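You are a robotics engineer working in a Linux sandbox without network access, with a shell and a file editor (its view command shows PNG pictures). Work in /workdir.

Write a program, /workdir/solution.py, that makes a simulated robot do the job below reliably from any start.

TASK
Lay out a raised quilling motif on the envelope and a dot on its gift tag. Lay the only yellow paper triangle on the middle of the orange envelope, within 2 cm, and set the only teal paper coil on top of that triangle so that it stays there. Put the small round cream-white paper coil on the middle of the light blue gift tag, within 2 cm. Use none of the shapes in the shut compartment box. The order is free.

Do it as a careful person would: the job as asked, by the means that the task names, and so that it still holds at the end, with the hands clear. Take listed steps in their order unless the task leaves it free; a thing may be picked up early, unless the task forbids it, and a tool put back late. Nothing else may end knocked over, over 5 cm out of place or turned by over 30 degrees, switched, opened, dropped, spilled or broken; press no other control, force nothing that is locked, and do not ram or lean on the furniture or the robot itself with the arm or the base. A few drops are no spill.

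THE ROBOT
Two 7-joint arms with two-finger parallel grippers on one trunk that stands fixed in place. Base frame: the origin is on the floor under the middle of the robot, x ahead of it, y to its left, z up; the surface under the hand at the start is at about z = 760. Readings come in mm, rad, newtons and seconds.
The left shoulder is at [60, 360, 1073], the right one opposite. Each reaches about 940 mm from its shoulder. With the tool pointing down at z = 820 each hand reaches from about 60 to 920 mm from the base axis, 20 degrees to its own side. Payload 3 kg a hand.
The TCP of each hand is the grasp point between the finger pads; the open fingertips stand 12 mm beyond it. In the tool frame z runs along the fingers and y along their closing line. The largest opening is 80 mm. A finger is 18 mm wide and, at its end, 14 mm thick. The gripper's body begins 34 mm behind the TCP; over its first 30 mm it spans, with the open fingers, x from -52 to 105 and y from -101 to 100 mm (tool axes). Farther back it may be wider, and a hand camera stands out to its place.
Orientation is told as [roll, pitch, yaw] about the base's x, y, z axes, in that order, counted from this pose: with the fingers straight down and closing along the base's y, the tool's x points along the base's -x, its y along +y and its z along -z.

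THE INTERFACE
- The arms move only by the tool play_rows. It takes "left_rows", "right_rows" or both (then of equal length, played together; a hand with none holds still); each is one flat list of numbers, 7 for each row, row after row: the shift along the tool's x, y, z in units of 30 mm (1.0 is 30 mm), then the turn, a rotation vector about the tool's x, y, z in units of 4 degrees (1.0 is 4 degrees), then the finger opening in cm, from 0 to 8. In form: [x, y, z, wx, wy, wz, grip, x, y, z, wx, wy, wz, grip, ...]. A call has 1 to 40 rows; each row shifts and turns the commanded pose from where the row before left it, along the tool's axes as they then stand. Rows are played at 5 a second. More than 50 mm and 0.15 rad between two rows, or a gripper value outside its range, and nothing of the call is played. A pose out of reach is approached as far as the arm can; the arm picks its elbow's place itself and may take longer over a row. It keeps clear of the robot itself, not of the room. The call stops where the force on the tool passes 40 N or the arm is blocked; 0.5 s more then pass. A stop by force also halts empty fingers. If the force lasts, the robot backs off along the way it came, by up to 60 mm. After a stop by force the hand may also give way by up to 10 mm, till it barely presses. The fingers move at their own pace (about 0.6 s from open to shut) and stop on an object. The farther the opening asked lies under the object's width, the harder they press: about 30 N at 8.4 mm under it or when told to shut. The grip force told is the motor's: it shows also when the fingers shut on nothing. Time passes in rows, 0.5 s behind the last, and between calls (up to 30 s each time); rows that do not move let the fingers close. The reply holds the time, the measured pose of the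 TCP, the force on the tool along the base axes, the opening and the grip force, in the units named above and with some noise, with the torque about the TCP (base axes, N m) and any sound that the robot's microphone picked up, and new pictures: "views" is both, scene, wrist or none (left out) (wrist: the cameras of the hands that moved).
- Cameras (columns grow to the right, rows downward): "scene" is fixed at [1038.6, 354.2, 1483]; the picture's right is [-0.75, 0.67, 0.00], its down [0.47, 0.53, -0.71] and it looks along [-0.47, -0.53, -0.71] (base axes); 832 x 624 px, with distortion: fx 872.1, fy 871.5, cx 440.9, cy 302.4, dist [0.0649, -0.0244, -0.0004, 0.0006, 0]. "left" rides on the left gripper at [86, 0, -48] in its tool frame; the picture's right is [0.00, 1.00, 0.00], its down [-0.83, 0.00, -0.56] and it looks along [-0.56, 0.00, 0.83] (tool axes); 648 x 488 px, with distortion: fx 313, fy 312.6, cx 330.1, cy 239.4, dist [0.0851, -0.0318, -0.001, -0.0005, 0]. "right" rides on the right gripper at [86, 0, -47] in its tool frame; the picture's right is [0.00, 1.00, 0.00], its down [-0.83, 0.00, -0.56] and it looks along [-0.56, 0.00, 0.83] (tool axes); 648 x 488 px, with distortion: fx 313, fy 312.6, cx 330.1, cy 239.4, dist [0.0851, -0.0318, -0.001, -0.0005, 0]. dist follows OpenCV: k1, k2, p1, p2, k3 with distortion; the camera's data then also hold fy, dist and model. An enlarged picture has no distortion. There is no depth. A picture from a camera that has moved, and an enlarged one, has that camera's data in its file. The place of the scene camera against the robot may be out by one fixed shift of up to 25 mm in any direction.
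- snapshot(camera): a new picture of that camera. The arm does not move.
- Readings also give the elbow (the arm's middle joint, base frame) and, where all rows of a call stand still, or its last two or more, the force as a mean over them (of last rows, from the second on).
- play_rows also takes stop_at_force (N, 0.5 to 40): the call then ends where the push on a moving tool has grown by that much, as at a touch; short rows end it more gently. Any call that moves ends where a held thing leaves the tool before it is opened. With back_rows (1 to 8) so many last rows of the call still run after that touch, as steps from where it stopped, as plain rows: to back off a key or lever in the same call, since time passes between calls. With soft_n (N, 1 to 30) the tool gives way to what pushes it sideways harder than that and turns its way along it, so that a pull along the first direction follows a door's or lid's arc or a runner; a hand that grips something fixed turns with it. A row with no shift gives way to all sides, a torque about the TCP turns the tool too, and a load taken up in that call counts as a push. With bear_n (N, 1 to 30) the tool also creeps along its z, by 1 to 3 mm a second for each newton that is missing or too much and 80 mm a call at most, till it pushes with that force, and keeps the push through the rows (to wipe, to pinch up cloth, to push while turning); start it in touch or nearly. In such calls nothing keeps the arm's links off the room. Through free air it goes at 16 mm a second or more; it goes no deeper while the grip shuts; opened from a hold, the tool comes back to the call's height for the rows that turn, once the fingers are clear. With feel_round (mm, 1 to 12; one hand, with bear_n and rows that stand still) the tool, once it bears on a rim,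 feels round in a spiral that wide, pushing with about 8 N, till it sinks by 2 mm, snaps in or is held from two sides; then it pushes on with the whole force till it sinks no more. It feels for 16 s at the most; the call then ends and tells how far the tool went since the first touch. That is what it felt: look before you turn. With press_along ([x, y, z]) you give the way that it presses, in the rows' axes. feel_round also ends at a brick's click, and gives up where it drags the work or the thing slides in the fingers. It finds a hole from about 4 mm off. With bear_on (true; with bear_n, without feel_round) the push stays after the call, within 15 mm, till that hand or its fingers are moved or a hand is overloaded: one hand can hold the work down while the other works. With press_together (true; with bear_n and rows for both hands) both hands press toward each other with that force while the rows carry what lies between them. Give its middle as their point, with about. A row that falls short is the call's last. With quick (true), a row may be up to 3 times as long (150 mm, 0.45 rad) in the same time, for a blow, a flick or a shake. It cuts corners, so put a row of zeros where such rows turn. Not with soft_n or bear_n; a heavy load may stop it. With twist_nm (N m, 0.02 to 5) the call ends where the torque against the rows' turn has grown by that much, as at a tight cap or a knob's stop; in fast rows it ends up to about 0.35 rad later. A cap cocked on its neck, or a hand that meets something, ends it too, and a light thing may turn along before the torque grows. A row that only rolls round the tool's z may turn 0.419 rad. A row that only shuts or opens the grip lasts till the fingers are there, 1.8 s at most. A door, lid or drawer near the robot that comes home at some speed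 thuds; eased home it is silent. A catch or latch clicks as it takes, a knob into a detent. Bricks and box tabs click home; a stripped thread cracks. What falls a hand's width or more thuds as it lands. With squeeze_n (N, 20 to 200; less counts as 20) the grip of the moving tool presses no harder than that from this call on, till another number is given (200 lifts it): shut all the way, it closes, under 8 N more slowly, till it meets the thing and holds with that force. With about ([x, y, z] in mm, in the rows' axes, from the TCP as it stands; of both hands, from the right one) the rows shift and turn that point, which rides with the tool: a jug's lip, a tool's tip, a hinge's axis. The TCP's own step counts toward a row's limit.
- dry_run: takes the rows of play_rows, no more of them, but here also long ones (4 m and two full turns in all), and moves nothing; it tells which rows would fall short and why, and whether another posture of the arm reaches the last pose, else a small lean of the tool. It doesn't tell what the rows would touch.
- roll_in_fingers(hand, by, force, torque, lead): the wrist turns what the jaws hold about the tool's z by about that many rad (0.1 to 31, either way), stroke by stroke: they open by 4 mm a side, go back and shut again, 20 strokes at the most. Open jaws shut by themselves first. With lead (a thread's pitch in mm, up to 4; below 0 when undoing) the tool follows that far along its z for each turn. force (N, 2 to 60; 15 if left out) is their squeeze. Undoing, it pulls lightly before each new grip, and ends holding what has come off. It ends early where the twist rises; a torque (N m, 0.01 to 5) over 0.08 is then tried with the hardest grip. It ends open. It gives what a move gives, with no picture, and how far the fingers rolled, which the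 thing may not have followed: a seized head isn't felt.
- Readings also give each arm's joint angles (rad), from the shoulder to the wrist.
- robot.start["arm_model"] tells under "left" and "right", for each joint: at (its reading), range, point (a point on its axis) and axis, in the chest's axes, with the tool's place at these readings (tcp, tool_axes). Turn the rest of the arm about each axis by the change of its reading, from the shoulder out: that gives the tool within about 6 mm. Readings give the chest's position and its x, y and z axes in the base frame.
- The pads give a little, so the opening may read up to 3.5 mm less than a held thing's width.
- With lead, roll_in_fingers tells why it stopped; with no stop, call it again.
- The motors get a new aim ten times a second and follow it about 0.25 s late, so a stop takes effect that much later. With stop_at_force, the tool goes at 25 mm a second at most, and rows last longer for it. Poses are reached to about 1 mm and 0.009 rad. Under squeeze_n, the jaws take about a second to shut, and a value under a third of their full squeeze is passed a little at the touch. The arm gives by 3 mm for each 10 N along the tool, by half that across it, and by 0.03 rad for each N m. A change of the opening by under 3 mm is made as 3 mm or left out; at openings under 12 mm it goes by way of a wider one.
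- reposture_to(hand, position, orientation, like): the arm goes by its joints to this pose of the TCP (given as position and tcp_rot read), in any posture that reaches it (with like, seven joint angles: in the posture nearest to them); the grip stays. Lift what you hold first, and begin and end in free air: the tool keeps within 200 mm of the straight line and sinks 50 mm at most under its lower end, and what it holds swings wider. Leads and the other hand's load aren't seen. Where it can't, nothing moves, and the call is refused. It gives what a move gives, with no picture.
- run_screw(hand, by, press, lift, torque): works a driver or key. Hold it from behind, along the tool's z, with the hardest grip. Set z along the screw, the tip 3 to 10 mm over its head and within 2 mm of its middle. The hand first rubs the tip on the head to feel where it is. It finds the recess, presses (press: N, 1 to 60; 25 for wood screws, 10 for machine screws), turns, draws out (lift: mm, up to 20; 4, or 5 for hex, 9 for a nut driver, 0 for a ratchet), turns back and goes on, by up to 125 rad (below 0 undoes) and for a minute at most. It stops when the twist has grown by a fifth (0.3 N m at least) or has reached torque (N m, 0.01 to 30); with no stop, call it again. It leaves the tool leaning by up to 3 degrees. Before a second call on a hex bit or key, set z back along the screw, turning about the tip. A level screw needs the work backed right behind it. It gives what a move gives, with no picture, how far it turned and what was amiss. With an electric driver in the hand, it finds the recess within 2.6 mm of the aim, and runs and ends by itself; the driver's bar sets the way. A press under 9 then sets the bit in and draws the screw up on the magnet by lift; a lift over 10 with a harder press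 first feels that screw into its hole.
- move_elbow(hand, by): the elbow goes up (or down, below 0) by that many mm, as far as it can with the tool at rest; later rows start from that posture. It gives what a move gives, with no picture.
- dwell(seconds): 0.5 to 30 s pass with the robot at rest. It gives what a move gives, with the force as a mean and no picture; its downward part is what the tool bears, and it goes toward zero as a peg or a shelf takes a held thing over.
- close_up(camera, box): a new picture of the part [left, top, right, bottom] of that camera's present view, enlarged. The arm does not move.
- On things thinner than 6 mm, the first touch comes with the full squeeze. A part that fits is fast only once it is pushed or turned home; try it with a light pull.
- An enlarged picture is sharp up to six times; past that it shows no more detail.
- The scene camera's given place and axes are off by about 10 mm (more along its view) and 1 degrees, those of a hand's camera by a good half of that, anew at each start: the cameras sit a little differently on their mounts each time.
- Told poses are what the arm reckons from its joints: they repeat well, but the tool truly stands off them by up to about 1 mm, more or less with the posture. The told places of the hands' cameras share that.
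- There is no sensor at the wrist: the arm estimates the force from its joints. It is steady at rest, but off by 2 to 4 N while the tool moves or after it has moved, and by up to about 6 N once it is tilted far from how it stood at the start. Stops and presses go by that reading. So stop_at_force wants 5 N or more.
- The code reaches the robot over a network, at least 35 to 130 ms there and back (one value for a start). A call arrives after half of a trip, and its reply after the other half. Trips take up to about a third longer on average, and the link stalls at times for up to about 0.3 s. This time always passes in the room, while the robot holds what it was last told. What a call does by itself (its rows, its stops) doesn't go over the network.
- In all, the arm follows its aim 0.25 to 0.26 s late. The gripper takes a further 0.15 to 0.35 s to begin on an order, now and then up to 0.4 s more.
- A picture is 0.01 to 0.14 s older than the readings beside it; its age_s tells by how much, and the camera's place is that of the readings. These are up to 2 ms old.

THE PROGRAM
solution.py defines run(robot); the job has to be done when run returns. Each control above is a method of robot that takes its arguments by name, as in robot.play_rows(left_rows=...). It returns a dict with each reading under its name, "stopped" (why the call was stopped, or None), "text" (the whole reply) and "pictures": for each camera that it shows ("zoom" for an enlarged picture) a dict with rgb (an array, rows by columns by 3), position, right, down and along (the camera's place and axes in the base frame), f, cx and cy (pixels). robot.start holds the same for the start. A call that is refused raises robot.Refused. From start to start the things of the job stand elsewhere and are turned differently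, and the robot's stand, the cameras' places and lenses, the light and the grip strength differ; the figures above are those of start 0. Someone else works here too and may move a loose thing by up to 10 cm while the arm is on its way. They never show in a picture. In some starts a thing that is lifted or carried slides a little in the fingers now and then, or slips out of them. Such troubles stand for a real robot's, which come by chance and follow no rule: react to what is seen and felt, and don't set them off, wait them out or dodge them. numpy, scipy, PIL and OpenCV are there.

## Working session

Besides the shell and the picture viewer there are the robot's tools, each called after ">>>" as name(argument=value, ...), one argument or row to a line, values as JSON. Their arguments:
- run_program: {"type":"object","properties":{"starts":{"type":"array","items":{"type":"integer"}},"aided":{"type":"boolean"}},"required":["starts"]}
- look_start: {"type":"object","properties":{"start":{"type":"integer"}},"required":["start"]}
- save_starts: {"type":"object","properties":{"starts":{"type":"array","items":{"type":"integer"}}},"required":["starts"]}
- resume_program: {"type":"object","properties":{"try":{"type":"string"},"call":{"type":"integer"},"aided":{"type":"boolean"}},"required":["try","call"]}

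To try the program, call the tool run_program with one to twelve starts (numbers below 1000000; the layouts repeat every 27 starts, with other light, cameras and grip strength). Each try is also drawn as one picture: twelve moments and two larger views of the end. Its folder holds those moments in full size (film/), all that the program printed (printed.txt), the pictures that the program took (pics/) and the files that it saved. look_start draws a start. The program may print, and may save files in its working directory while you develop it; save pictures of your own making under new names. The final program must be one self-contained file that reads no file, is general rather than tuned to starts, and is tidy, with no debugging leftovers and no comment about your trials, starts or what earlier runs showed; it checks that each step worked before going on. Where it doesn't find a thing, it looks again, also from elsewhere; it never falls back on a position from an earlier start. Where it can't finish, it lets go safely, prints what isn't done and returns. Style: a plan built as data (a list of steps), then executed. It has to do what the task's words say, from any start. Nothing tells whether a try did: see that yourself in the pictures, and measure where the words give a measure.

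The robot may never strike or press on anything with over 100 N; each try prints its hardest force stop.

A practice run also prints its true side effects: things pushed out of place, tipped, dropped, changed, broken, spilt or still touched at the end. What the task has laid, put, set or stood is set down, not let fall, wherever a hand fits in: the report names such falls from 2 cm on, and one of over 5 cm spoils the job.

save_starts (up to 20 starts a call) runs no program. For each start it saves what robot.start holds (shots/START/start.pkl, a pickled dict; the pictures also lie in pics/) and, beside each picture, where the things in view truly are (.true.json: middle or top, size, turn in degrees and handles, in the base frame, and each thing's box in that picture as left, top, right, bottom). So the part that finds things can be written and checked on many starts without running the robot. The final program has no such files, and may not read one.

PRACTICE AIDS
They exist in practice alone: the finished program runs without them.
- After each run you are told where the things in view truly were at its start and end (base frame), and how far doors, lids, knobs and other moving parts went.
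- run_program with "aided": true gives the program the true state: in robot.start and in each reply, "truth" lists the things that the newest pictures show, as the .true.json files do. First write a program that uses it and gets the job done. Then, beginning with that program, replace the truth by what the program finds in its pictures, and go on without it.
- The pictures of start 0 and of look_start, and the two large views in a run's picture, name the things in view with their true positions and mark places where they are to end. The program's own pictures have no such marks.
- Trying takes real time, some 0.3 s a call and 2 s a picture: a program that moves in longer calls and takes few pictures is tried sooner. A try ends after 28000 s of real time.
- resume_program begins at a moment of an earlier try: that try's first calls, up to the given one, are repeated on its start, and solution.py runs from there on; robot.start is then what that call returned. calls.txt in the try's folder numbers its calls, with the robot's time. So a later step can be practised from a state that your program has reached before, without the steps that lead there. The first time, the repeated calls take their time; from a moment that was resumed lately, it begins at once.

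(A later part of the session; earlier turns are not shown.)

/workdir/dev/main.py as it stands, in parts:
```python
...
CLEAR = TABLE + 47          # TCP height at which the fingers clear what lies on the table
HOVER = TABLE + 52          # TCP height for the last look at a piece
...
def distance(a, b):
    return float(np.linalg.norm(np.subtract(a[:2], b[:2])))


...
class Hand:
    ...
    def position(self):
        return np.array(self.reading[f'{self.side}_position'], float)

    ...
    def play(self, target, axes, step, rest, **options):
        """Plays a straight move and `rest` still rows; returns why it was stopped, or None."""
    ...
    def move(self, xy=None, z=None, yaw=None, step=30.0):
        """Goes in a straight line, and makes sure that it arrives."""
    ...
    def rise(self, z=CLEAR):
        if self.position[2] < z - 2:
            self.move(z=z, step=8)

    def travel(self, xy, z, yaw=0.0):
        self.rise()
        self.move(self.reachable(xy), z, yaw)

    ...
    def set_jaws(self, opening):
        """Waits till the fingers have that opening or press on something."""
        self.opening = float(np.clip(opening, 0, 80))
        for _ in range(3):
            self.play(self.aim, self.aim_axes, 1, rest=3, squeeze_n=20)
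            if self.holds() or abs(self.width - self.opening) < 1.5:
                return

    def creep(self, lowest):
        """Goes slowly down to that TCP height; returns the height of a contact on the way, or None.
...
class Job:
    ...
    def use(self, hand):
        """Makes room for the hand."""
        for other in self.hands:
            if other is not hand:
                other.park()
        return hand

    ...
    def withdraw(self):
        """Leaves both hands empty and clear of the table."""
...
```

```bash
cd /workdir && grep -n -E "^pick|slipped|RAISED|\*|route" runs/039_start232/log.txt | cut -c1-200; awk '/pick \[ *left yellow/{f=1} f&&n++<22' runs/039_start232/log.txt | cut -c1-200; cat > solution.py <<'EOF'
def run(robot):
    print(robot.start.get('stopped'))
    print(robot.start['text'][:700])
EOF
```

```text
81:pick [ right cream coil S([ 428.3 -174.8],760.0)  []] => None
82:route [ 427.9 -175.3] [([583.0, -191.0], True), ([738.0, -207.0], True)]
84:      * cream [429.0, -175.0, 763.0] -> [429.0, -175.0, 772.0] yaw -94.0 tilt 0
86:      * cream [429.0, -175.0, 772.0] -> [584.0, -192.0, 772.0] yaw -90.0 tilt 0
88:      * cream [584.0, -192.0, 772.0] -> [739.0, -208.0, 772.0] yaw -90.0 tilt 0
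90:      * cream [739.0, -208.0, 772.0] -> [739.0, -208.0, 769.0] yaw -90.0 tilt 0
92:      * cream [739.0, -208.0, 769.0] -> [739.0, -208.0, 763.0] yaw -90.0 tilt 0
151:pick [ left yellow triangle S([498.3 150.3],760.0)  []] => None
152:route [499.4 151. ] [([584.0, 181.0], True), ([601.0, 155.0], True), ([614.0, 135.0], False), ([700.0, 1.0], True)]
154:      * tri [497.0, 148.0, 763.0] -> [497.0, 149.0, 772.0] yaw -93.0 tilt 0
156:      * tri [497.0, 149.0, 772.0] -> [541.0, 156.0, 763.0] yaw -64.0 tilt 0
159:carry_out [ yellow triangle []] RAISED Setback('the yellow triangle slipped out of the fingers')
183:pick [ left yellow triangle S([542.  157.4],760.0)  []] => None
184:route [538.9 157.5] [([611.0, 112.0], False), ([637.0, 96.0], True), ([699.0, -2.0], True)]
186:      * tri [541.0, 156.0, 763.0] -> [541.0, 156.0, 796.0] yaw -65.0 tilt 0
188:      * tri [541.0, 156.0, 796.0] -> [612.0, 114.0, 796.0] yaw 23.0 tilt 0
190:      * tri [612.0, 114.0, 796.0] -> [611.0, 115.0, 773.0] yaw 24.0 tilt 0
192:      * tri [611.0, 115.0, 773.0] -> [638.0, 97.0, 772.0] yaw 23.0 tilt 0
194:      * tri [638.0, 97.0, 772.0] -> [687.0, -1.0, 764.0] yaw 1.0 tilt 1
197:carry_out [ yellow triangle []] RAISED Setback('the yellow triangle slipped out of the fingers')
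225:pick [ left yellow triangle S([686.4  -0.7],761.0)  []] => None
226:route [685.9   0.8] [([689.0, 1.0], False), ([700.0, 1.0], True)]
228:      * tri [688.0, -1.0, 764.0] -> [687.0, -1.0, 796.0] yaw 0.0 tilt 0
230:      * tri [687.0, -1.0, 796.0] -> [690.0, -2.0, 796.0] yaw -23.0 tilt 0
232:      * tri [690.0, -2.0, 796.0] -> [689.0, -2.0, 773.0] yaw -23.0 tilt 0
234:      * tri [689.0, -2.0, 773.0] -> [700.0, -2.0, 772.0] yaw -23.0 tilt 0
236:      * tri [700.0, -2.0, 772.0] -> [701.0, -2.0, 770.0] yaw -23.0 tilt 0
238:      * tri [701.0, -2.0, 770.0] -> [701.0, -2.0, 763.0] yaw -23.0 tilt 0
240:      * tri [701.0, -2.0, 763.0] -> [701.0, -2.0, 765.0] yaw -23.0 tilt 0
282:pick [ left teal coil S([569.6 123.4],760.0)  []] => None
283:route [569.4 123.5] [([635.0, 78.0], True), ([700.0, 33.0], True)]
285:      * teal [569.0, 123.0, 763.0] -> [569.0, 123.0, 773.0] yaw 110.0 tilt 0
287:      * teal [569.0, 123.0, 773.0] -> [634.0, 78.0, 773.0] yaw 110.0 tilt 0
289:      * teal [634.0, 78.0, 773.0] -> [699.0, 32.0, 773.0] yaw 110.0 tilt 0
296:      * teal [699.0, 32.0, 774.0] -> [700.0, -2.0, 774.0] yaw 110.0 tilt 0
298:      * teal [700.0, -2.0, 774.0] -> [700.0, -2.0, 768.0] yaw 111.0 tilt 0
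pick [ left yellow triangle S([498.3 150.3],760.0)  []] => None
route [499.4 151. ] [([584.0, 181.0], True), ([601.0, 155.0], True), ([614.0, 135.0], False), ([700.0, 1.0], True)]
    #78 left [499.  151.1 783.1] yaw -1.20 w 12.0 20.1 F [ 0.4 -0.1 -0.8]  t 150.1
      * tri [497.0, 148.0, 763.0] -> [497.0, 149.0, 772.0] yaw -93.0 tilt 0
    #79 left [556.3 171.  783.8] yaw -0.39 w 9.0 0.0 F [-1.1  0.3  1.3] stopped in row 9 (left hand): the held thing left the tool; the commanded p t 152.2
      * tri [497.0, 149.0, 772.0] -> [541.0, 156.0, 763.0] yaw -64.0 tilt 0
    #80 left [556.4 171.  783.6] yaw -0.39 w 9.0 0.0 F [-1.7  0.3  1.1]  t 153.7
    #81 left [556.4 171.  783.6] yaw -0.39 w 25.0 0.2 F [-1.7  0.2  1.2]  t 155.3
carry_out [ yellow triangle []] RAISED Setback('the yellow triangle slipped out of the fingers')
fault [ yellow triangle] => it has not been set down there
    #82 left [556.5 171.5 806.9] yaw -0.39 w 25.0 0.0 F [-0.2  0.8  0. ]  t 156.9
    #83 left [591.8 171.1 835.1] yaw 0.00 w 25.0 0.1 F [-1.   0.5  0.7]  t 158.8
    #84 close_up left
measure [view yellow triangle [556.4 171. ] 30 760.00] => S([542.  157.4],760.0)
examine [view yellow triangle [556.4 171. ] 30] => S([542.  157.4],760.0)
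locate [ yellow triangle [699.6  -0. ]] => [left S([542.  157.4],760.0)]
    #85 left [669.9  -0.2 929.8] yaw 0.00 w 25.0 0.0 F [-0.4  1.   0. ]  t 161.7
    #86 snapshot left
locate [ orange envelope [542.  157.4]] => [left S([699.1  -0.2],760.0)]
    #87 left [ 595.4   63.  1000.6] yaw 0.55 w 25.0 0.0 F [ 0.3 -1.8  1. ]  t 164.3
    #88 snapshot left
    #89 left [561.3 157.5 835.1] yaw 0.00 w 25.0 0.2 F [-0.1  0.1  2.5]  t 167.0
```

>>> resume_program(
  try="038_start234",
  call=83,
)

```text
start 234: the program ran to its end; ended at 148 s after 0 calls; force stops 1, the hardest at 40 N; side effects: none; picture: runs/040_start234/film.png
truly, at the start (base frame, mm): quilled triangle middle [530.0, 158.0, 762.0], turned -90.0 degrees; gift envelope middle [650.0, 0.0, 760.0], turned -91.0 degrees; quilled coil middle [568.0, 175.0, 762.0], turned -81.0 degrees; quilled coil middle [452.0, -117.0, 762.0], turned 132.0 degrees; gift tag middle [637.0, -177.0, 760.0], turned -59.0 degrees; craft glue tip cap middle [620.0, -300.0, 767.0], turned -90.0 degrees; quilled triangle middle [621.0, 143.0, 762.0], turned -90.0 degrees; orange envelope end middle [651.0, 74.0, 760.0], turned to 0.1 degrees (shut 0.0, open 70.0); gift tag middle [690.0, -400.0, 760.0], turned -82.0 degrees; craft glue bottle middle [578.0, -65.0, 772.0], turned -20.0 degrees; orange envelope flap middle [649.0, -84.0, 760.0], turned to -0.0 degrees (shut 0.0, open 178.0); tweezer leg middle [614.0, 394.0, 765.0], turned to -0.0 degrees (shut 0.0, open 6.0); quilled triangle middle [723.0, 46.0, 762.0], turned -90.0 degrees; orange envelope end middle [649.0, -74.0, 761.0], turned to -0.6 degrees (shut 0.0, open 70.0); craft glue nozzle middle [593.0, -22.0, 772.0], turned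 -20.0 degrees; craft tweezers middle [620.0, 394.0, 765.0], turned -78.0 degrees
truly, at the end (base frame, mm): quilled triangle middle [546.0, 242.0, 762.0], turned -94.0 degrees; gift envelope middle [650.0, 0.0, 760.0], turned -91.0 degrees; quilled coil middle [568.0, 175.0, 762.0], turned -81.0 degrees; quilled coil middle [637.0, -176.0, 763.0], turned 132.0 degrees; gift tag middle [637.0, -177.0, 760.0], turned -59.0 degrees; quilled triangle middle [621.0, 143.0, 762.0], turned -90.0 degrees; tweezer leg middle [614.0, 394.0, 765.0], turned to -0.0 degrees (shut 0.0, open 6.0); craft tweezers middle [620.0, 394.0, 765.0], turned -78.0 degrees; orange envelope end middle [651.0, 74.0, 760.0], turned to 0.1 degrees (shut 0.0, open 70.0); quilled triangle middle [723.0, 367.0, 766.0], turned -90.0 degrees; quilled triangle middle [725.0, 394.0, 766.0], turned -90.0 degrees; quilled triangle middle [748.0, 365.0, 766.0], turned -90.0 degrees; quilled triangle middle [725.0, 431.0, 766.0], turned -90.0 degrees; quilled triangle middle [723.0, 46.0, 762.0], turned -90.0 degrees; craft glue nozzle middle [593.0, -22.0, 772.0], turned -20.0 degrees; quilled coil middle [788.0, 372.0, 766.0], turned -90.0 degrees
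truly, parts that move: orange envelope end turns from 0 (shut) to 70 (open) degrees: 0.1 at the start, 0.1 to 0.1 on the way, 0.1 at the end; orange envelope flap turns from 0 (shut) to 178 (open) degrees: -0 at the start, -0 to -0 on the way, -0 at the end; tweezer leg turns from 0 (shut) to 6 (open) degrees: -0 at the start, -0 to -0 on the way, -0 at the end; orange envelope end turns from 0 (shut) to 70 (open) degrees: -0.6 at the start, -0.6 to -0.6 on the way, -0.6 at the end; orange envelope end turns from 0 (shut) to 70 (open) degrees: 0.1 at the start, -0.6 to 0.1 on the way, 0.1 at the end; green envelope end turns from 0 (shut) to 70 (open) degrees: 0.1 at the start, 0.1 to 0.1 on the way, 0.1 at the end; green envelope end turns from 0 (shut) to 70 (open) degrees: 0.1 at the start, 0.1 to 0.1 on the way, 0.1 at the end; green envelope end turns from 0 (shut) to 70 (open) degrees: -0.6 at the start, -0.6 to -0.6 on the way, -0.6 at the end
stopped in row 21 (left hand): the force on the tool changed by as much as was asked; the commanded pose now lies on the row's line, as far along as the tool got
t: 147.6
left_position: [546.8, 243.2, 772.1]
left_tcp_rot: [0.0, 0.0, -1.203]
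left_ft_force: [-1.0, -0.2, 1.2]
left_ft_torque: [0.07, -0.27, 0.34]
left_gripper_width: 25.1
left_gripper_force: 0.0
left_joint angles: [0.012, 0.473, 0.183, 2.358, -0.26, 0.326, -0.78]
left_elbow: [276.0, 341.9, 1317.0]
right_position: [450.7, -450.3, 1000.6]
right_tcp_rot: [-0.002, 0.0, 0.0]
right_ft_force: [-0.5, -0.4, 0.1]
right_ft_torque: [0.1, -0.07, -0.06]
right_gripper_width: 18.1
right_gripper_force: 0.1
right_joint angles: [-0.126, -0.351, -0.101, 2.637, -0.051, 0.853, -0.188]
right_elbow: [28.0, -364.0, 1398.0]
left joints allow a turn about the tool's z of: [3.491, -3.84]
chest position: [-0.2, 0.1, 1
```

>>> resume_program(
  try="038_start234",
  call=82,
)

```text
start 234: the program ran to its end; ended at 143 s after 0 calls; force stops 1, the hardest at 40 N; side effects: none; picture: runs/041_start234/film.png
truly, at the start (base frame, mm): quilled triangle middle [530.0, 158.0, 762.0], turned -90.0 degrees; gift envelope middle [650.0, 0.0, 760.0], turned -91.0 degrees; quilled coil middle [568.0, 175.0, 762.0], turned -81.0 degrees; quilled coil middle [452.0, -117.0, 762.0], turned 132.0 degrees; gift tag middle [637.0, -177.0, 760.0], turned -59.0 degrees; craft glue tip cap middle [620.0, -300.0, 767.0], turned -90.0 degrees; quilled triangle middle [621.0, 143.0, 762.0], turned -90.0 degrees; orange envelope end middle [651.0, 74.0, 760.0], turned to 0.1 degrees (shut 0.0, open 70.0); gift tag middle [690.0, -400.0, 760.0], turned -82.0 degrees; craft glue bottle middle [578.0, -65.0, 772.0], turned -20.0 degrees; orange envelope flap middle [649.0, -84.0, 760.0], turned to -0.0 degrees (shut 0.0, open 178.0); tweezer leg middle [614.0, 394.0, 765.0], turned to -0.0 degrees (shut 0.0, open 6.0); quilled triangle middle [723.0, 46.0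, 762.0], turned -90.0 degrees; orange envelope end middle [649.0, -74.0, 761.0], turned to -0.6 degrees (shut 0.0, open 70.0); craft glue nozzle middle [593.0, -22.0, 772.0], turned -20.0 degrees; craft tweezers middle [620.0, 394.0, 765.0], turned -78.0 degrees
truly, at the end (base frame, mm): quilled triangle middle [546.0, 242.0, 762.0], turned -94.0 degrees; gift envelope middle [650.0, 0.0, 760.0], turned -91.0 degrees; quilled coil middle [568.0, 175.0, 762.0], turned -81.0 degrees; quilled coil middle [637.0, -176.0, 763.0], turned 132.0 degrees; gift tag middle [637.0, -177.0, 760.0], turned -59.0 degrees; quilled triangle middle [621.0, 143.0, 762.0], turned -90.0 degrees; tweezer leg middle [614.0, 394.0, 765.0], turned to -0.0 degrees (shut 0.0, open 6.0); craft tweezers middle [620.0, 394.0, 765.0], turned -78.0 degrees; orange envelope end middle [651.0, 74.0, 760.0], turned to 0.1 degrees (shut 0.0, open 70.0); quilled triangle middle [723.0, 367.0, 766.0], turned -90.0 degrees; quilled triangle middle [725.0, 394.0, 766.0], turned -90.0 degrees; quilled triangle middle [748.0, 365.0, 766.0], turned -90.0 degrees; quilled triangle middle [725.0, 431.0, 766.0], turned -90.0 degrees; quilled triangle middle [723.0, 46.0, 762.0], turned -90.0 degrees; craft glue nozzle middle [593.0, -22.0, 772.0], turned -20.0 degrees; quilled coil middle [788.0, 372.0, 766.0], turned -90.0 degrees
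truly, parts that move: orange envelope end turns from 0 (shut) to 70 (open) degrees: 0.1 at the start, 0.1 to 0.1 on the way, 0.1 at the end; orange envelope flap turns from 0 (shut) to 178 (open) degrees: -0 at the start, -0 to -0 on the way, -0 at the end; tweezer leg turns from 0 (shut) to 6 (open) degrees: -0 at the start, -0 to -0 on the way, -0 at the end; orange envelope end turns from 0 (shut) to 70 (open) degrees: -0.6 at the start, -0.6 to -0.6 on the way, -0.6 at the end; orange envelope end turns from 0 (shut) to 70 (open) degrees: 0.1 at the start, -0.6 to 0.1 on the way, 0.1 at the end; green envelope end turns from 0 (shut) to 70 (open) degrees: 0.1 at the start, 0.1 to 0.1 on the way, 0.1 at the end; green envelope end turns from 0 (shut) to 70 (open) degrees: 0.1 at the start, 0.1 to 0.1 on the way, 0.1 at the end; green envelope end turns from 0 (shut) to 70 (open) degrees: -0.6 at the start, -0.6 to -0.6 on the way, -0.6 at the end
None
t: 142.8
left_position: [546.6, 243.2, 780.4]
left_tcp_rot: [0.0, -0.002, -1.203]
left_ft_force: [-1.3, -0.6, 0.3]
left_mean force: [-1.38, -0.48, 0.42]
left_ft_torque: [-0.01, -0.18, 0.44]
left_gripper_width: 25.1
left_gripper_force: 0.0
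left_joint angles: [0.005, 0.45, 0.194, 2.365, -0.25, 0.342, -0.787]
left_elbow: [270.0, 343.0, 1322.0]
right_position: [450.4, -450.2, 1000.6]
right_tcp_rot: [-0.002, 0.0, 0.0]
right_ft_force: [-0.6, -0.5, -0.2]
right_mean force: [-0.52, -0.43, -0.13]
right_ft_torque: [0.11, -0.08, -0.05]
right_gripper_width: 18.1
right_gripper_force: 0.0
right_joint angles: [-0.126, -0.351, -0.101, 2.637, -0.051, 0.853, -0.188]
right_elbow: [28.2, -364.0, 1397.9]
left joi
```

>>> resume_program(
  try="038_start234",
  call=35,
)

```text
start 234: the program ran to its end; ended at 67 s after 0 calls; force stops 1, the hardest at 40 N; side effects: none; picture: runs/042_start234/film.png
truly, at the start (base frame, mm): quilled triangle middle [530.0, 158.0, 762.0], turned -90.0 degrees; gift envelope middle [650.0, 0.0, 760.0], turned -91.0 degrees; quilled coil middle [568.0, 175.0, 762.0], turned -81.0 degrees; quilled coil middle [452.0, -117.0, 762.0], turned 132.0 degrees; gift tag middle [637.0, -177.0, 760.0], turned -59.0 degrees; craft glue tip cap middle [620.0, -300.0, 767.0], turned -90.0 degrees; quilled triangle middle [621.0, 143.0, 762.0], turned -90.0 degrees; orange envelope end middle [651.0, 74.0, 760.0], turned to 0.1 degrees (shut 0.0, open 70.0); gift tag middle [690.0, -400.0, 760.0], turned -82.0 degrees; craft glue bottle middle [578.0, -65.0, 772.0], turned -20.0 degrees; orange envelope flap middle [649.0, -84.0, 760.0], turned to -0.0 degrees (shut 0.0, open 178.0); tweezer leg middle [614.0, 394.0, 765.0], turned to -0.0 degrees (shut 0.0, open 6.0); quilled triangle middle [723.0, 46.0, 762.0], turned -90.0 degrees; orange envelope end middle [649.0, -74.0, 761.0], turned to -0.6 degrees (shut 0.0, open 70.0); craft glue nozzle middle [593.0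, -22.0, 772.0], turned -20.0 degrees; craft tweezers middle [620.0, 394.0, 765.0], turned -78.0 degrees
truly, at the end (base frame, mm): quilled triangle middle [530.0, 158.0, 762.0], turned -90.0 degrees; gift envelope middle [650.0, 0.0, 760.0], turned -91.0 degrees; quilled coil middle [568.0, 175.0, 762.0], turned -81.0 degrees; quilled coil middle [452.0, -117.0, 762.0], turned 132.0 degrees; gift tag middle [637.0, -177.0, 760.0], turned -59.0 degrees; craft glue bottle middle [578.0, -65.0, 772.0], turned -20.0 degrees; craft glue nozzle middle [593.0, -22.0, 772.0], turned -20.0 degrees; orange envelope end middle [649.0, -74.0, 761.0], turned to -0.6 degrees (shut 0.0, open 70.0); craft glue tip cap middle [620.0, -300.0, 767.0], turned -90.0 degrees; orange envelope end middle [651.0, 74.0, 760.0], turned to 0.1 degrees (shut 0.0, open 70.0); quilled triangle middle [703.0, 16.0, 762.0], turned -90.0 degrees; craft tweezers middle [620.0, 394.0, 765.0], turned -78.0 degrees; tweezer leg middle [614.0, 394.0, 765.0], turned to -0.0 degrees (shut 0.0, open 6.0); quilled triangle middle [750.0, -50.0, 763.0], turned -90.0 degrees; quilled triangle middle [743.0, -24.0, 762.0], turned -90.0 degrees; quilled triangle middle [621.0, 143.0, 762.0], turned -90.0 degrees
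truly, parts that move: orange envelope end turns from 0 (shut) to 70 (open) degrees: 0.1 at the start, 0.1 to 0.1 on the way, 0.1 at the end; orange envelope flap turns from 0 (shut) to 178 (open) degrees: -0 at the start, -0 to -0 on the way, -0 at the end; tweezer leg turns from 0 (shut) to 6 (open) degrees: -0 at the start, -0 to -0 on the way, -0 at the end; orange envelope end turns from 0 (shut) to 70 (open) degrees: -0.6 at the start, -0.6 to -0.6 on the way, -0.6 at the end; orange envelope end turns from 0 (shut) to 70 (open) degrees: 0.1 at the start, -0.6 to 0.1 on the way, -0.6 at the end; green envelope end turns from 0 (shut) to 70 (open) degrees: 0.1 at the start, 0.1 to 0.1 on the way, 0.1 at the end; green envelope end turns from 0 (shut) to 70 (open) degrees: 0.1 at the start, 0.1 to 0.1 on the way, 0.1 at the end; green envelope end turns from 0 (shut) to 70 (open) degrees: -0.6 at the start, -0.6 to -0.6 on the way, -0.6 at the end
stopped in row 18 (right hand): the force on the tool passed its limit at 40 N (the readings are from after the stop); the commanded pose is now the measured one
t: 67.1
left_position: [450.0, 449.4, 999.7]
left_tcp_rot: [0.0, 0.0, 0.0]
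left_ft_force: [0.6, 1.1, 1.1]
left_ft_torque: [-0.15, 0.02, 0.13]
left_gripper_width: 80.0
left_gripper_force: 0.1
left_joint angles: [-0.045, -0.356, -0.183, 2.641, -0.084, 0.853, -0.162]
left_elbow: [25.2, 373.1, 1397.0]
right_position: [451.8, -116.1, 772.3]
right_tcp_rot: [0.0, -0.002, -0.001]
right_ft_force: [0.9, 1.4, 1.6]
right_ft_torque: [-0.21, 0.01, 0.12]
right_gripper_width: 19.9
right_gripper_force: 0.1
right_joint angles: [0.4, 0.407, 0.12, 2.489, -0.199, 0.251, 0.707]
right_elbow: [241.0, -273.0, 1331.1]
right joints allow a turn about the tool's z of: [2.269, -5.061]
chest position: [-0.1, 0.1, 1072.9]
```

```bash
cd /workdir && ls -lt dev | head -40; grep -l -i "passed its limit\|creep\|stop_at_force" dev/*.py; grep -h -c "passed its limit" runs/*/log.txt | paste -sd+ | bc; grep -H "passed its limit" runs/*/log.txt | cut -c1-190 | tail -30
```

```text
total 12140
-rw-r--r-- 1 agent agent   42701 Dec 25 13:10 good_038.py
-rw-r--r-- 1 agent agent   42701 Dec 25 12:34 main.py
-rw-r--r-- 1 agent agent     707 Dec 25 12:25 v13.py
-rw-r--r-- 1 agent agent   42565 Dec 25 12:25 good_032.py
-rw-r--r-- 1 agent agent    3473 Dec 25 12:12 shim.py
-rw-r--r-- 1 agent agent    1613 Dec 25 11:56 e8.py
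-rw-r--r-- 1 agent agent     383 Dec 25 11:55 routes.py
-rw-r--r-- 1 agent agent    1227 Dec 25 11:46 v12.py
-rw-r--r-- 1 agent agent     928 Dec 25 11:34 v11.py
-rw-r--r-- 1 agent agent    1399 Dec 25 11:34 v10.py
-rw-r--r-- 1 agent agent   39036 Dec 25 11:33 main_midedit.py
-rw-r--r-- 1 agent agent    1254 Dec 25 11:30 v9.py
-rw-r--r-- 1 agent agent    1562 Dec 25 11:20 bench3.py
-rw-r--r-- 1 agent agent    1167 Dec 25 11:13 bench2.py
-rw-r--r-- 1 agent agent    1099 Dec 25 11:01 bench.py
-rw-r--r-- 1 agent agent     677 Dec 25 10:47 grips.py
-rw-r--r-- 1 agent agent     927 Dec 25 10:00 paths.py
-rw-r--r-- 1 agent agent     910 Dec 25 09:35 v8.py
-rw-r--r-- 1 agent agent    1268 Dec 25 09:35 runpics.py
-rw-r--r-- 1 agent agent     766 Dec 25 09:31 e7.py
-rw-r--r-- 1 agent agent     866 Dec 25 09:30 v7.py
-rw-r--r-- 1 agent agent 1720018 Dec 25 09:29 t1.png
-rw-r--r-- 1 agent agent     726 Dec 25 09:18 sum.py
-rw-r--r-- 1 agent agent    1651 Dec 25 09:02 v6.py
-rw-r--r-- 1 agent agent    7215 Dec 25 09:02 per.py
-rw-r--r-- 1 agent agent    1446 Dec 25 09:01 v5.py
-rw-r--r-- 1 agent agent    1158 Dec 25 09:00 v4.py
-rw-r--r-- 1 agent agent  594332 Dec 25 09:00 res.pkl
-rw-r--r-- 1 agent agent    1498 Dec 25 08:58 v3.py
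-rw-r--r-- 1 agent agent     877 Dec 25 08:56 allpics.py
-rw-r--r-- 1 agent agent     468 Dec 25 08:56 v2.py
-rw-r--r-- 1 agent agent     432 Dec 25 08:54 v1.py
-rw-r--r-- 1 agent agent    1455 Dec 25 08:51 stats.py
-rw-r--r-- 1 agent agent 1511439 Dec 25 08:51 t2.png
-rw-r--r-- 1 agent agent     726 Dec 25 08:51 data.py
-rw-r--r-- 1 agent agent    2293 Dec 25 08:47 e6.py
-rw-r--r-- 1 agent agent     699 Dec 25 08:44 e5.py
-rw-r--r-- 1 agent agent    4147 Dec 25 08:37 e4.py
-rw-r--r-- 1 agent agent    1468 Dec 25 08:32 e3.py
dev/e1.py
dev/e2.py
dev/e3.py
dev/e4.py
dev/e5.py
dev/e6.py
dev/e7.py
dev/good_032.py
dev/good_038.py
dev/main.py
dev/main_midedit.py
runs/015_start145/log.txt:    #481 left [418.9 168.9 772.6] yaw -0.01 w 23.8 0.1 F [0.3 2.  0.3] stopped in row 19 (left hand): F passed its limit at 40 t 959.2
runs/015_start145/log.txt:    #721 left [417.1 168.6 772.5] yaw -0.00 w 23.8 0.1 F [-0.4  0.2  1.4] stopped in row 18 (left hand): F passed its limit at 40 t 1456.0
runs/029_start150/log.txt:    #45 right [ 749.6 -109.8  777.8] yaw 0.00 w 3.7 0.2 F [-0.1  0.4  1.6] stopped in row 6 (right hand): F passed its limit at 40 t 83.9bash: bc: command not found
```

```bash
cd /workdir && cat > dev/e9.py <<'EOF'


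def run(robot):
    job = Job(robot)
    rng = np.random.default_rng(0)
    res = {}
    for hand, places in ((job.hands[1], [(415, -200), (440, -190), (452, -155), (480, -180)]),
                         (job.hands[0], [(419, 169), (425, 100)])):
        job.use(hand)
        hand.set_jaws(20)
        for xy in places:
            hand.travel(np.array(xy, float), CLEAR)
            for k in range(10):
                for step in (0.5, 0.25):
                    hand.move(np.array(xy) + rng.uniform(-2, 2, 2), 772.4 + (5 if step == 0.5 else 3) + rng.uniform(0, 1), step=6)
                    why = hand.play(np.append(hand.aim[:2], 768.4), hand.aim_axes, step, rest=1, stop_at_force=5)
                    res.setdefault((hand.side, xy, step), []).append(('passed' in str(why), hand.position[2]))
            hand.rise()
    for key, v in res.items():
        z = [b for a, b in v]
        print(key, 'hard', sum(a for a, b in v), 'z %.1f..%.1f' % (min(z), max(z)))
    job.withdraw()
EOF
cat dev/main.py dev/e9.py > solution.py
```

```text
(no output)
```

>>> run_program(
  starts=[234,230,229],
  aided=true,
)

```text
start 234: the program ran to its end; ended at 746 s after 259 calls; force stops 14, the hardest at 40 N; side effects: none; picture: runs/043_start234/film.png
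truly, at the start (base frame, mm): quilled triangle middle [530.0, 158.0, 762.0], turned -90.0 degrees; gift envelope middle [650.0, 0.0, 760.0], turned -91.0 degrees; quilled coil middle [568.0, 175.0, 762.0], turned -81.0 degrees; quilled coil middle [452.0, -117.0, 762.0], turned 132.0 degrees; gift tag middle [637.0, -177.0, 760.0], turned -59.0 degrees; craft glue tip cap middle [620.0, -300.0, 767.0], turned -90.0 degrees; quilled triangle middle [621.0, 143.0, 762.0], turned -90.0 degrees; orange envelope end middle [651.0, 74.0, 760.0], turned to 0.1 degrees (shut 0.0, open 70.0); gift tag middle [690.0, -400.0, 760.0], turned -82.0 degrees; craft glue bottle middle [578.0, -65.0, 772.0], turned -20.0 degrees; orange envelope flap middle [649.0, -84.0, 760.0], turned to -0.0 degrees (shut 0.0, open 178.0); tweezer leg middle [614.0, 394.0, 765.0], turned to -0.0 degrees (shut 0.0, open 6.0); quilled triangle middle [723.0, 46.0, 762.0], turned -90.0 degrees; orange envelope end middle [649.0, -74.0, 761.0], turned to -0.6 degrees (shut 0.0, open 70.0); craft glue nozzle middle [593.0, -22.0, 772.0], turned -20.0 degrees; craft tweezers middle [620.0, 394.0, 765.0], turned -78.0 degrees
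truly, at the end (base frame, mm): quilled triangle middle [530.0, 158.0, 762.0], turned -90.0 degrees; gift envelope middle [650.0, 0.0, 760.0], turned -91.0 degrees; quilled coil middle [568.0, 175.0, 762.0], turned -81.0 degrees; quilled coil middle [452.0, -117.0, 762.0], turned 132.0 degrees; gift tag middle [637.0, -177.0, 760.0], turned -59.0 degrees; craft tweezers middle [620.0, 394.0, 765.0], turned -78.0 degrees; tweezer leg middle [614.0, 394.0, 765.0], turned to -0.0 degrees (shut 0.0, open 6.0); green envelope end middle [596.0, -579.0, 760.0], turned to 0.1 degrees (shut 0.0, open 70.0); craft glue tip cap middle [620.0, -300.0, 767.0], turned -90.0 degrees; gift tag middle [690.0, -400.0, 760.0], turned -82.0 degrees; gift envelope middle [670.0, -575.0, 760.0], turned 3.0 degrees; quilled triangle middle [725.0, 431.0, 766.0], turned -90.0 degrees; quilled triangle middle [727.0, 458.0, 766.0], turned -90.0 degrees; quilled triangle middle [725.0, 394.0, 766.0], turned -90.0 degrees; quilled triangle middle [725.0, 496.0, 766.0], turned -90.0 degrees; quilled triangle middle [724.0, 521.0, 766.0], turned -90.0 degrees
truly, parts that move: orange envelope end turns from 0 (shut) to 70 (open) degrees: 0.1 at the start, 0.1 to 0.1 on the way, 0.1 at the end; orange envelope flap turns from 0 (shut) to 178 (open) degrees: -0 at the start, -0 to -0 on the way, -0 at the end; tweezer leg turns from 0 (shut) to 6 (open) degrees: -0 at the start, -0 to -0 on the way, -0 at the end; orange envelope end turns from 0 (shut) to 70 (open) degrees: -0.6 at the start, -0.6 to -0.6 on the way, -0.6 at the end; orange envelope end turns from 0 (shut) to 70 (open) degrees: -0.6 at the start, -0.6 to -0.6 on the way, -0.6 at the end; green envelope end turns from 0 (shut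) to 70 (open) degrees: 0.1 at the start, 0.1 to 0.1 on the way, 0.1 at the end
('right', (415, -200), 0.5) hard 2 z 772.1..772.4
('right', (415, -200), 0.25) hard 1 z 771.9..772.5
('right', (440, -190), 0.5) hard 1 z 772.0..772.5
('right', (440, -190), 0.25) hard 1 z 772.1..772.5
('right', (452, -155), 0.5) hard 0 z 772.1..772.4
('right', (452, -155), 0.25) hard 2 z 772.1..772.4
('right', (480, -180), 0.5) hard 0 z 772.1..772.4
('right', (480, -180), 0.25) hard 2 z 772.1..772.4
('left', (419, 169), 0.5) hard 1 z 772.2..772.5
('left', (419, 169), 0.25) hard 4 z 772.2..773.4
('left', (425, 100), 0.5) hard 0 z 772.2..772.6
('left', (425, 100), 0.25) hard 0 z 772.3..772.6

start 230: the program ran to its end; ended at 751 s after 259 calls; force stops 12, the hardest at 40 N; side effects: none; picture: runs/043_start230/film.png
truly, at the start (base frame, mm): quilled triangle middle [533.0, 102.0, 762.0], turned -79.0 degrees; gift envelope middle [750.0, -50.0, 760.0], turned -91.0 degrees; quilled coil middle [590.0, 6.0, 762.0], turned -41.0 degrees; quilled coil middle [510.0, -189.0, 762.0], turned -6.0 degrees; gift tag middle [763.0, -228.0, 760.0], turned -46.0 degrees; craft glue tip cap middle [720.0, -350.0, 767.0], turned -90.0 degrees; craft glue bottle middle [678.0, -115.0, 772.0], turned -20.0 degrees; orange envelope flap middle [749.0, -134.0, 760.0], turned to -0.0 degrees (shut 0.0, open 178.0); craft glue nozzle middle [693.0, -72.0, 772.0], turned -20.0 degrees; orange envelope end middle [749.0, -124.0, 761.0], turned to -0.6 degrees (shut 0.0, open 70.0); gift tag middle [790.0, -450.0, 760.0], turned -82.0 degrees; quilled triangle middle [721.0, 93.0, 762.0], turned -90.0 degrees; tweezer leg middle [714.0, 344.0, 765.0], turned to -0.0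 degrees (shut 0.0, open 6.0); quilled triangle middle [850.0, -100.0, 763.0], turned -90.0 degrees; craft tweezers middle [720.0, 344.0, 765.0], turned -78.0 degrees; quilled triangle middle [803.0, -34.0, 762.0], turned -90.0 degrees
truly, at the end (base frame, mm): quilled triangle middle [533.0, 102.0, 762.0], turned -79.0 degrees; gift envelope middle [750.0, -50.0, 760.0], turned -91.0 degrees; quilled coil middle [590.0, 6.0, 762.0], turned -41.0 degrees; quilled coil middle [510.0, -189.0, 762.0], turned -6.0 degrees; gift tag middle [763.0, -228.0, 760.0], turned -46.0 degrees; craft tweezers middle [720.0, 344.0, 765.0], turned -78.0 degrees; tweezer leg middle [714.0, 344.0, 765.0], turned to -0.0 degrees (shut 0.0, open 6.0); craft glue tip cap middle [720.0, -350.0, 767.0], turned -90.0 degrees; felt pen middle [726.0, 562.0, 765.0], turned -16.0 degrees; green envelope end middle [696.0, -629.0, 760.0], turned to 0.1 degrees (shut 0.0, open 70.0); gift tag middle [790.0, -450.0, 760.0], turned -82.0 degrees; pen cap middle [778.0, 547.0, 765.0], turned -16.0 degrees; gift envelope middle [770.0, -625.0, 760.0], turned 3.0 degrees
truly, parts that move: orange envelope flap turns from 0 (shut) to 178 (open) degrees: -0 at the start, -0 to -0 on the way, -0 at the end; orange envelope end turns from 0 (shut) to 70 (open) degrees: -0.6 at the start, -0.6 to 0.1 on the way, 0.1 at the end; tweezer leg turns from 0 (shut) to 6 (open) degrees: -0 at the start, -0 to -0 on the way, -0 at the end; orange envelope end turns from 0 (shut) to 70 (open) degrees: -0.6 at the start, -0.6 to -0.6 on the way, -0.6 at the end; orange envelope end turns from 0 (shut) to 70 (open) degrees: 0.1 at the start, 0.1 to 0.1 on the way, 0.1 at the end; green envelope end turns from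 0 (shut) to 70 (open) degrees: 0.1 at the start, 0.1 to 0.1 on the way, 0.1 at the end
('right', (415, -200), 0.5) hard 1 z 772.3..772.7
('right', (415, -200), 0.25) hard 0 z 772.3..772.5
('right', (440, -190), 0.5) hard 1 z 772.1..772.6
('right', (440, -190), 0.25) hard 1 z 772.2..772.6
('right', (452, -155), 0.5) hard 4 z 772.4..772.7
('right', (452, -155), 0.25) hard 1 z 772.2..772.6
('right', (480, -180), 0.5) hard 0 z 772.3..772.6
('right', (480, -180), 0.25) hard 2 z 772.2..772.5
('left', (419, 169), 0.5) hard 1 z 772.1..772.5
('left', (419, 169), 0.25) hard 1 z 772.2..773.4
('left', (425, 100), 0.5) hard 0 z 772.2..772.4
('left', (425, 100), 0.25) hard 0 z 772.2..772.4

start 229: the program ran to its end; ended at 756 s after 259 calls; force stops 16, the hardest at 40 N; side effects: none; picture: runs/043_start229/film.png
truly, at the start (base frame, mm): quilled triangle middle [633.0, 102.0, 762.0], turned 156.0 degrees; gift envelope middle [750.0, -50.0, 760.0], turned -91.0 degrees; quilled coil middle [663.0, 195.0, 762.0], turned 41.0 degrees; quilled coil middle [542.0, -159.0, 762.0], turned -7.0 degrees; gift tag middle [643.0, -319.0, 760.0], turned -2.0 degrees; tweezer leg middle [714.0, 344.0, 765.0], turned to -0.0 degrees (shut 0.0, open 6.0); craft tweezers middle [720.0, 344.0, 765.0], turned -78.0 degrees; quilled triangle middle [721.0, 93.0, 762.0], turned -90.0 degrees; craft glue bottle middle [678.0, -115.0, 772.0], turned -20.0 degrees; quilled triangle middle [848.0, 315.0, 766.0], turned -90.0 degrees; craft glue nozzle middle [693.0, -72.0, 772.0], turned -20.0 degrees; orange envelope end middle [751.0, 24.0, 760.0], turned to 0.1 degrees (shut 0.0, open 70.0); quilled triangle middle [853.0, 384.0, 766.0], turned -90.0 degrees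; quilled triangle middle [852.0, 406.0, 766.0], turned -90.0 degrees; compartment box lid middle [868.0, 395.0, 783.0], turned to -0.0 degrees (shut 0.0, open 115.0); compartment box middle [872.0, 395.0, 772.0], turned -90.0 degrees
truly, at the end (base frame, mm): quilled triangle middle [633.0, 102.0, 762.0], turned 156.0 degrees; gift envelope middle [750.0, -50.0, 760.0], turned -91.0 degrees; quilled coil middle [663.0, 195.0, 762.0], turned 41.0 degrees; quilled coil middle [542.0, -159.0, 762.0], turned -7.0 degrees; gift tag middle [643.0, -319.0, 760.0], turned -2.0 degrees; craft tweezers middle [720.0, 344.0, 765.0], turned -78.0 degrees; tweezer leg middle [714.0, 344.0, 765.0], turned to -0.0 degrees (shut 0.0, open 6.0); craft glue tip cap middle [720.0, -350.0, 767.0], turned -90.0 degrees; felt pen middle [726.0, 562.0, 765.0], turned -16.0 degrees; green envelope end middle [696.0, -629.0, 760.0], turned to 0.1 degrees (shut 0.0, open 70.0); gift tag middle [790.0, -450.0, 760.0], turned -82.0 degrees; pen cap middle [778.0, 547.0, 765.0], turned -16.0 degrees; gift envelope middle [770.0, -625.0, 760.0], turned 3.0 degrees
truly, parts that move: tweezer leg turns from 0 (shut) to 6 (open) degrees: -0 at the start, -0 to -0 on the way, -0 at the end; orange envelope end turns from 0 (shut) to 70 (open) degrees: 0.1 at the start, 0.1 to 0.1 on the way, 0.1 at the end; compartment box lid turns from 0 (shut) to 115 (open) degrees: -0 at the start, -0 to -0 on the way, -0 at the end; orange envelope end turns from 0 (shut) to 70 (open) degrees: -0.6 at the start, -0.6 to -0.6 on the way, -0.6 at the end; orange envelope end turns from 0 (shut) to 70 (open) degrees: 0.1 at the start, 0.1 to 0.1 on the way, 0.1 at the end; green envelope end turns from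 0 (shut) to 70 (open) degrees: 0.1 at the start, 0.1 to 0.1 on the way, 0.1 at the end
('right', (415, -200), 0.5) hard 2 z 772.1..772.6
('right', (415, -200), 0.25) hard 1 z 772.3..772.6
('right', (440, -190), 0.5) hard 4 z 772.1..772.4
('right', (440, -190), 0.25) hard 1 z 772.3..772.7
('right', (452, -155), 0.5) hard 1 z 772.1..772.4
('right', (452, -155), 0.25) hard 0 z 772.1..772.5
('right', (480, -180), 0.5) hard 0 z 772.2..772.3
('right', (480, -180), 0.25) hard 3 z 772.2..772.5
('left', (419, 169), 0.5) hard 2 z 772.3..772.5
('left', (419, 169), 0.25) hard 1 z 772.2..772.6
('left', (425, 100), 0.5) hard 0 z 772.3..772.6
('left', (425, 100), 0.25) hard 1 z 772.3..772.7
```

```bash
cd /workdir && cat > dev/v14.py <<'EOF'
import re, glob, numpy as np
rows=[]
for f in sorted(glob.glob('runs/0[23]*/log.txt')):
    L=open(f).read().split('\n')
    for i,l in enumerate(L):
        m=re.match(r'pick \[ (left|right) (\w+ \w+) S\(\[([^\]]*)\],([\d.]+)\).*=> None',l)
        if not m: continue
        calls=[x for x in L[max(0,i-12):i] if re.match(r'\s+#\d+ (left|right)',x)]
        p=np.array(re.search(r'\[([^\]]*)\]',calls[-1]).group(1).split(),float)
        touched=any('stopped' in c for c in calls[-4:])
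        r=np.hypot(p[0]-60,abs(p[1])-360 if (p[1]>0)==(m[1]=='left') else abs(p[1])+360)
        rows.append((f[5:8],m[2],touched,r,p[2]-float(m[4])-12.4))
for t in (True,False):
    v=np.array([(r[3],r[4]) for r in rows if r[2]==t and r[0]>='025'])
    print('touched' if t else 'no touch',len(v),'r',np.percentile(v[:,0],[0,25,50,75,100]).round(),'gap',np.percentile(v[:,1],[0,10,50,90,100]).round(2))
for name in ('cream coil','teal coil','yellow triangle'):
    print(name,np.percentile([r[3] for r in rows if r[1]==name],[0,10,25,50,75,90,100]).round())
EOF
python3 dev/v14.py
```

```text
touched 97 r [406. 488. 559. 622. 766.] gap [0.4  0.66 1.   1.2  2.2 ]
no touch 4 r [296. 298. 338. 378. 380.] gap [0.5  0.56 0.75 1.22 1.4 ]
cream coil [299. 412. 455. 508. 615. 651. 766.]
teal coil [443. 508. 549. 573. 641. 688. 733.]
yellow triangle [296. 407. 468. 530. 594. 717. 740.]
```

```bash
cd /workdir && cat > dev/e9.py <<'EOF'


def run(robot):
    job = Job(robot)
    rng = np.random.default_rng(int(robot.start['left_position'][0]))
    res, gaps = {}, {}
    for hand, places in ((job.hands[1], [(470, -40), (550, -260), (580, -250), (460, 60), (620, -200)]),
                         (job.hands[0], [(480, 60), (600, 300), (450, -60), (480, -280)])):
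        job.use(hand)
        hand.set_jaws(20)
        for xy in places:
            key = (hand.side, xy, round(distance(xy, hand.shoulder)))
            for k in range(12):
                hand.travel(np.array(xy, float) + rng.uniform(-3, 3, 2), HOVER, rng.uniform(-0.6, 0.6))
                hand.move(z=772.4 + 8, step=6)
                if k % 3 == 0:
                    why = hand.creep(772.4 + 1.4)
                    gaps.setdefault(key, []).append((why, hand.position[2]))
                    continue
                why = hand.play(np.append(hand.aim[:2], 768.4), hand.aim_axes, 0.5, rest=1, stop_at_force=5)
                res.setdefault(key, []).append(('passed' in str(why), hand.position[2]))
            hand.rise()
    for key, v in res.items():
        z = [b for a, b in v]
        print(key, 'hard', sum(a for a, b in v), 'z %.1f..%.1f' % (min(z), max(z)), 'free', [(a, b) if a else float(b) for a, b in gaps[key]])
    job.withdraw()
EOF
cat dev/main.py dev/e9.py > solution.py
```

```text
(no output)
```

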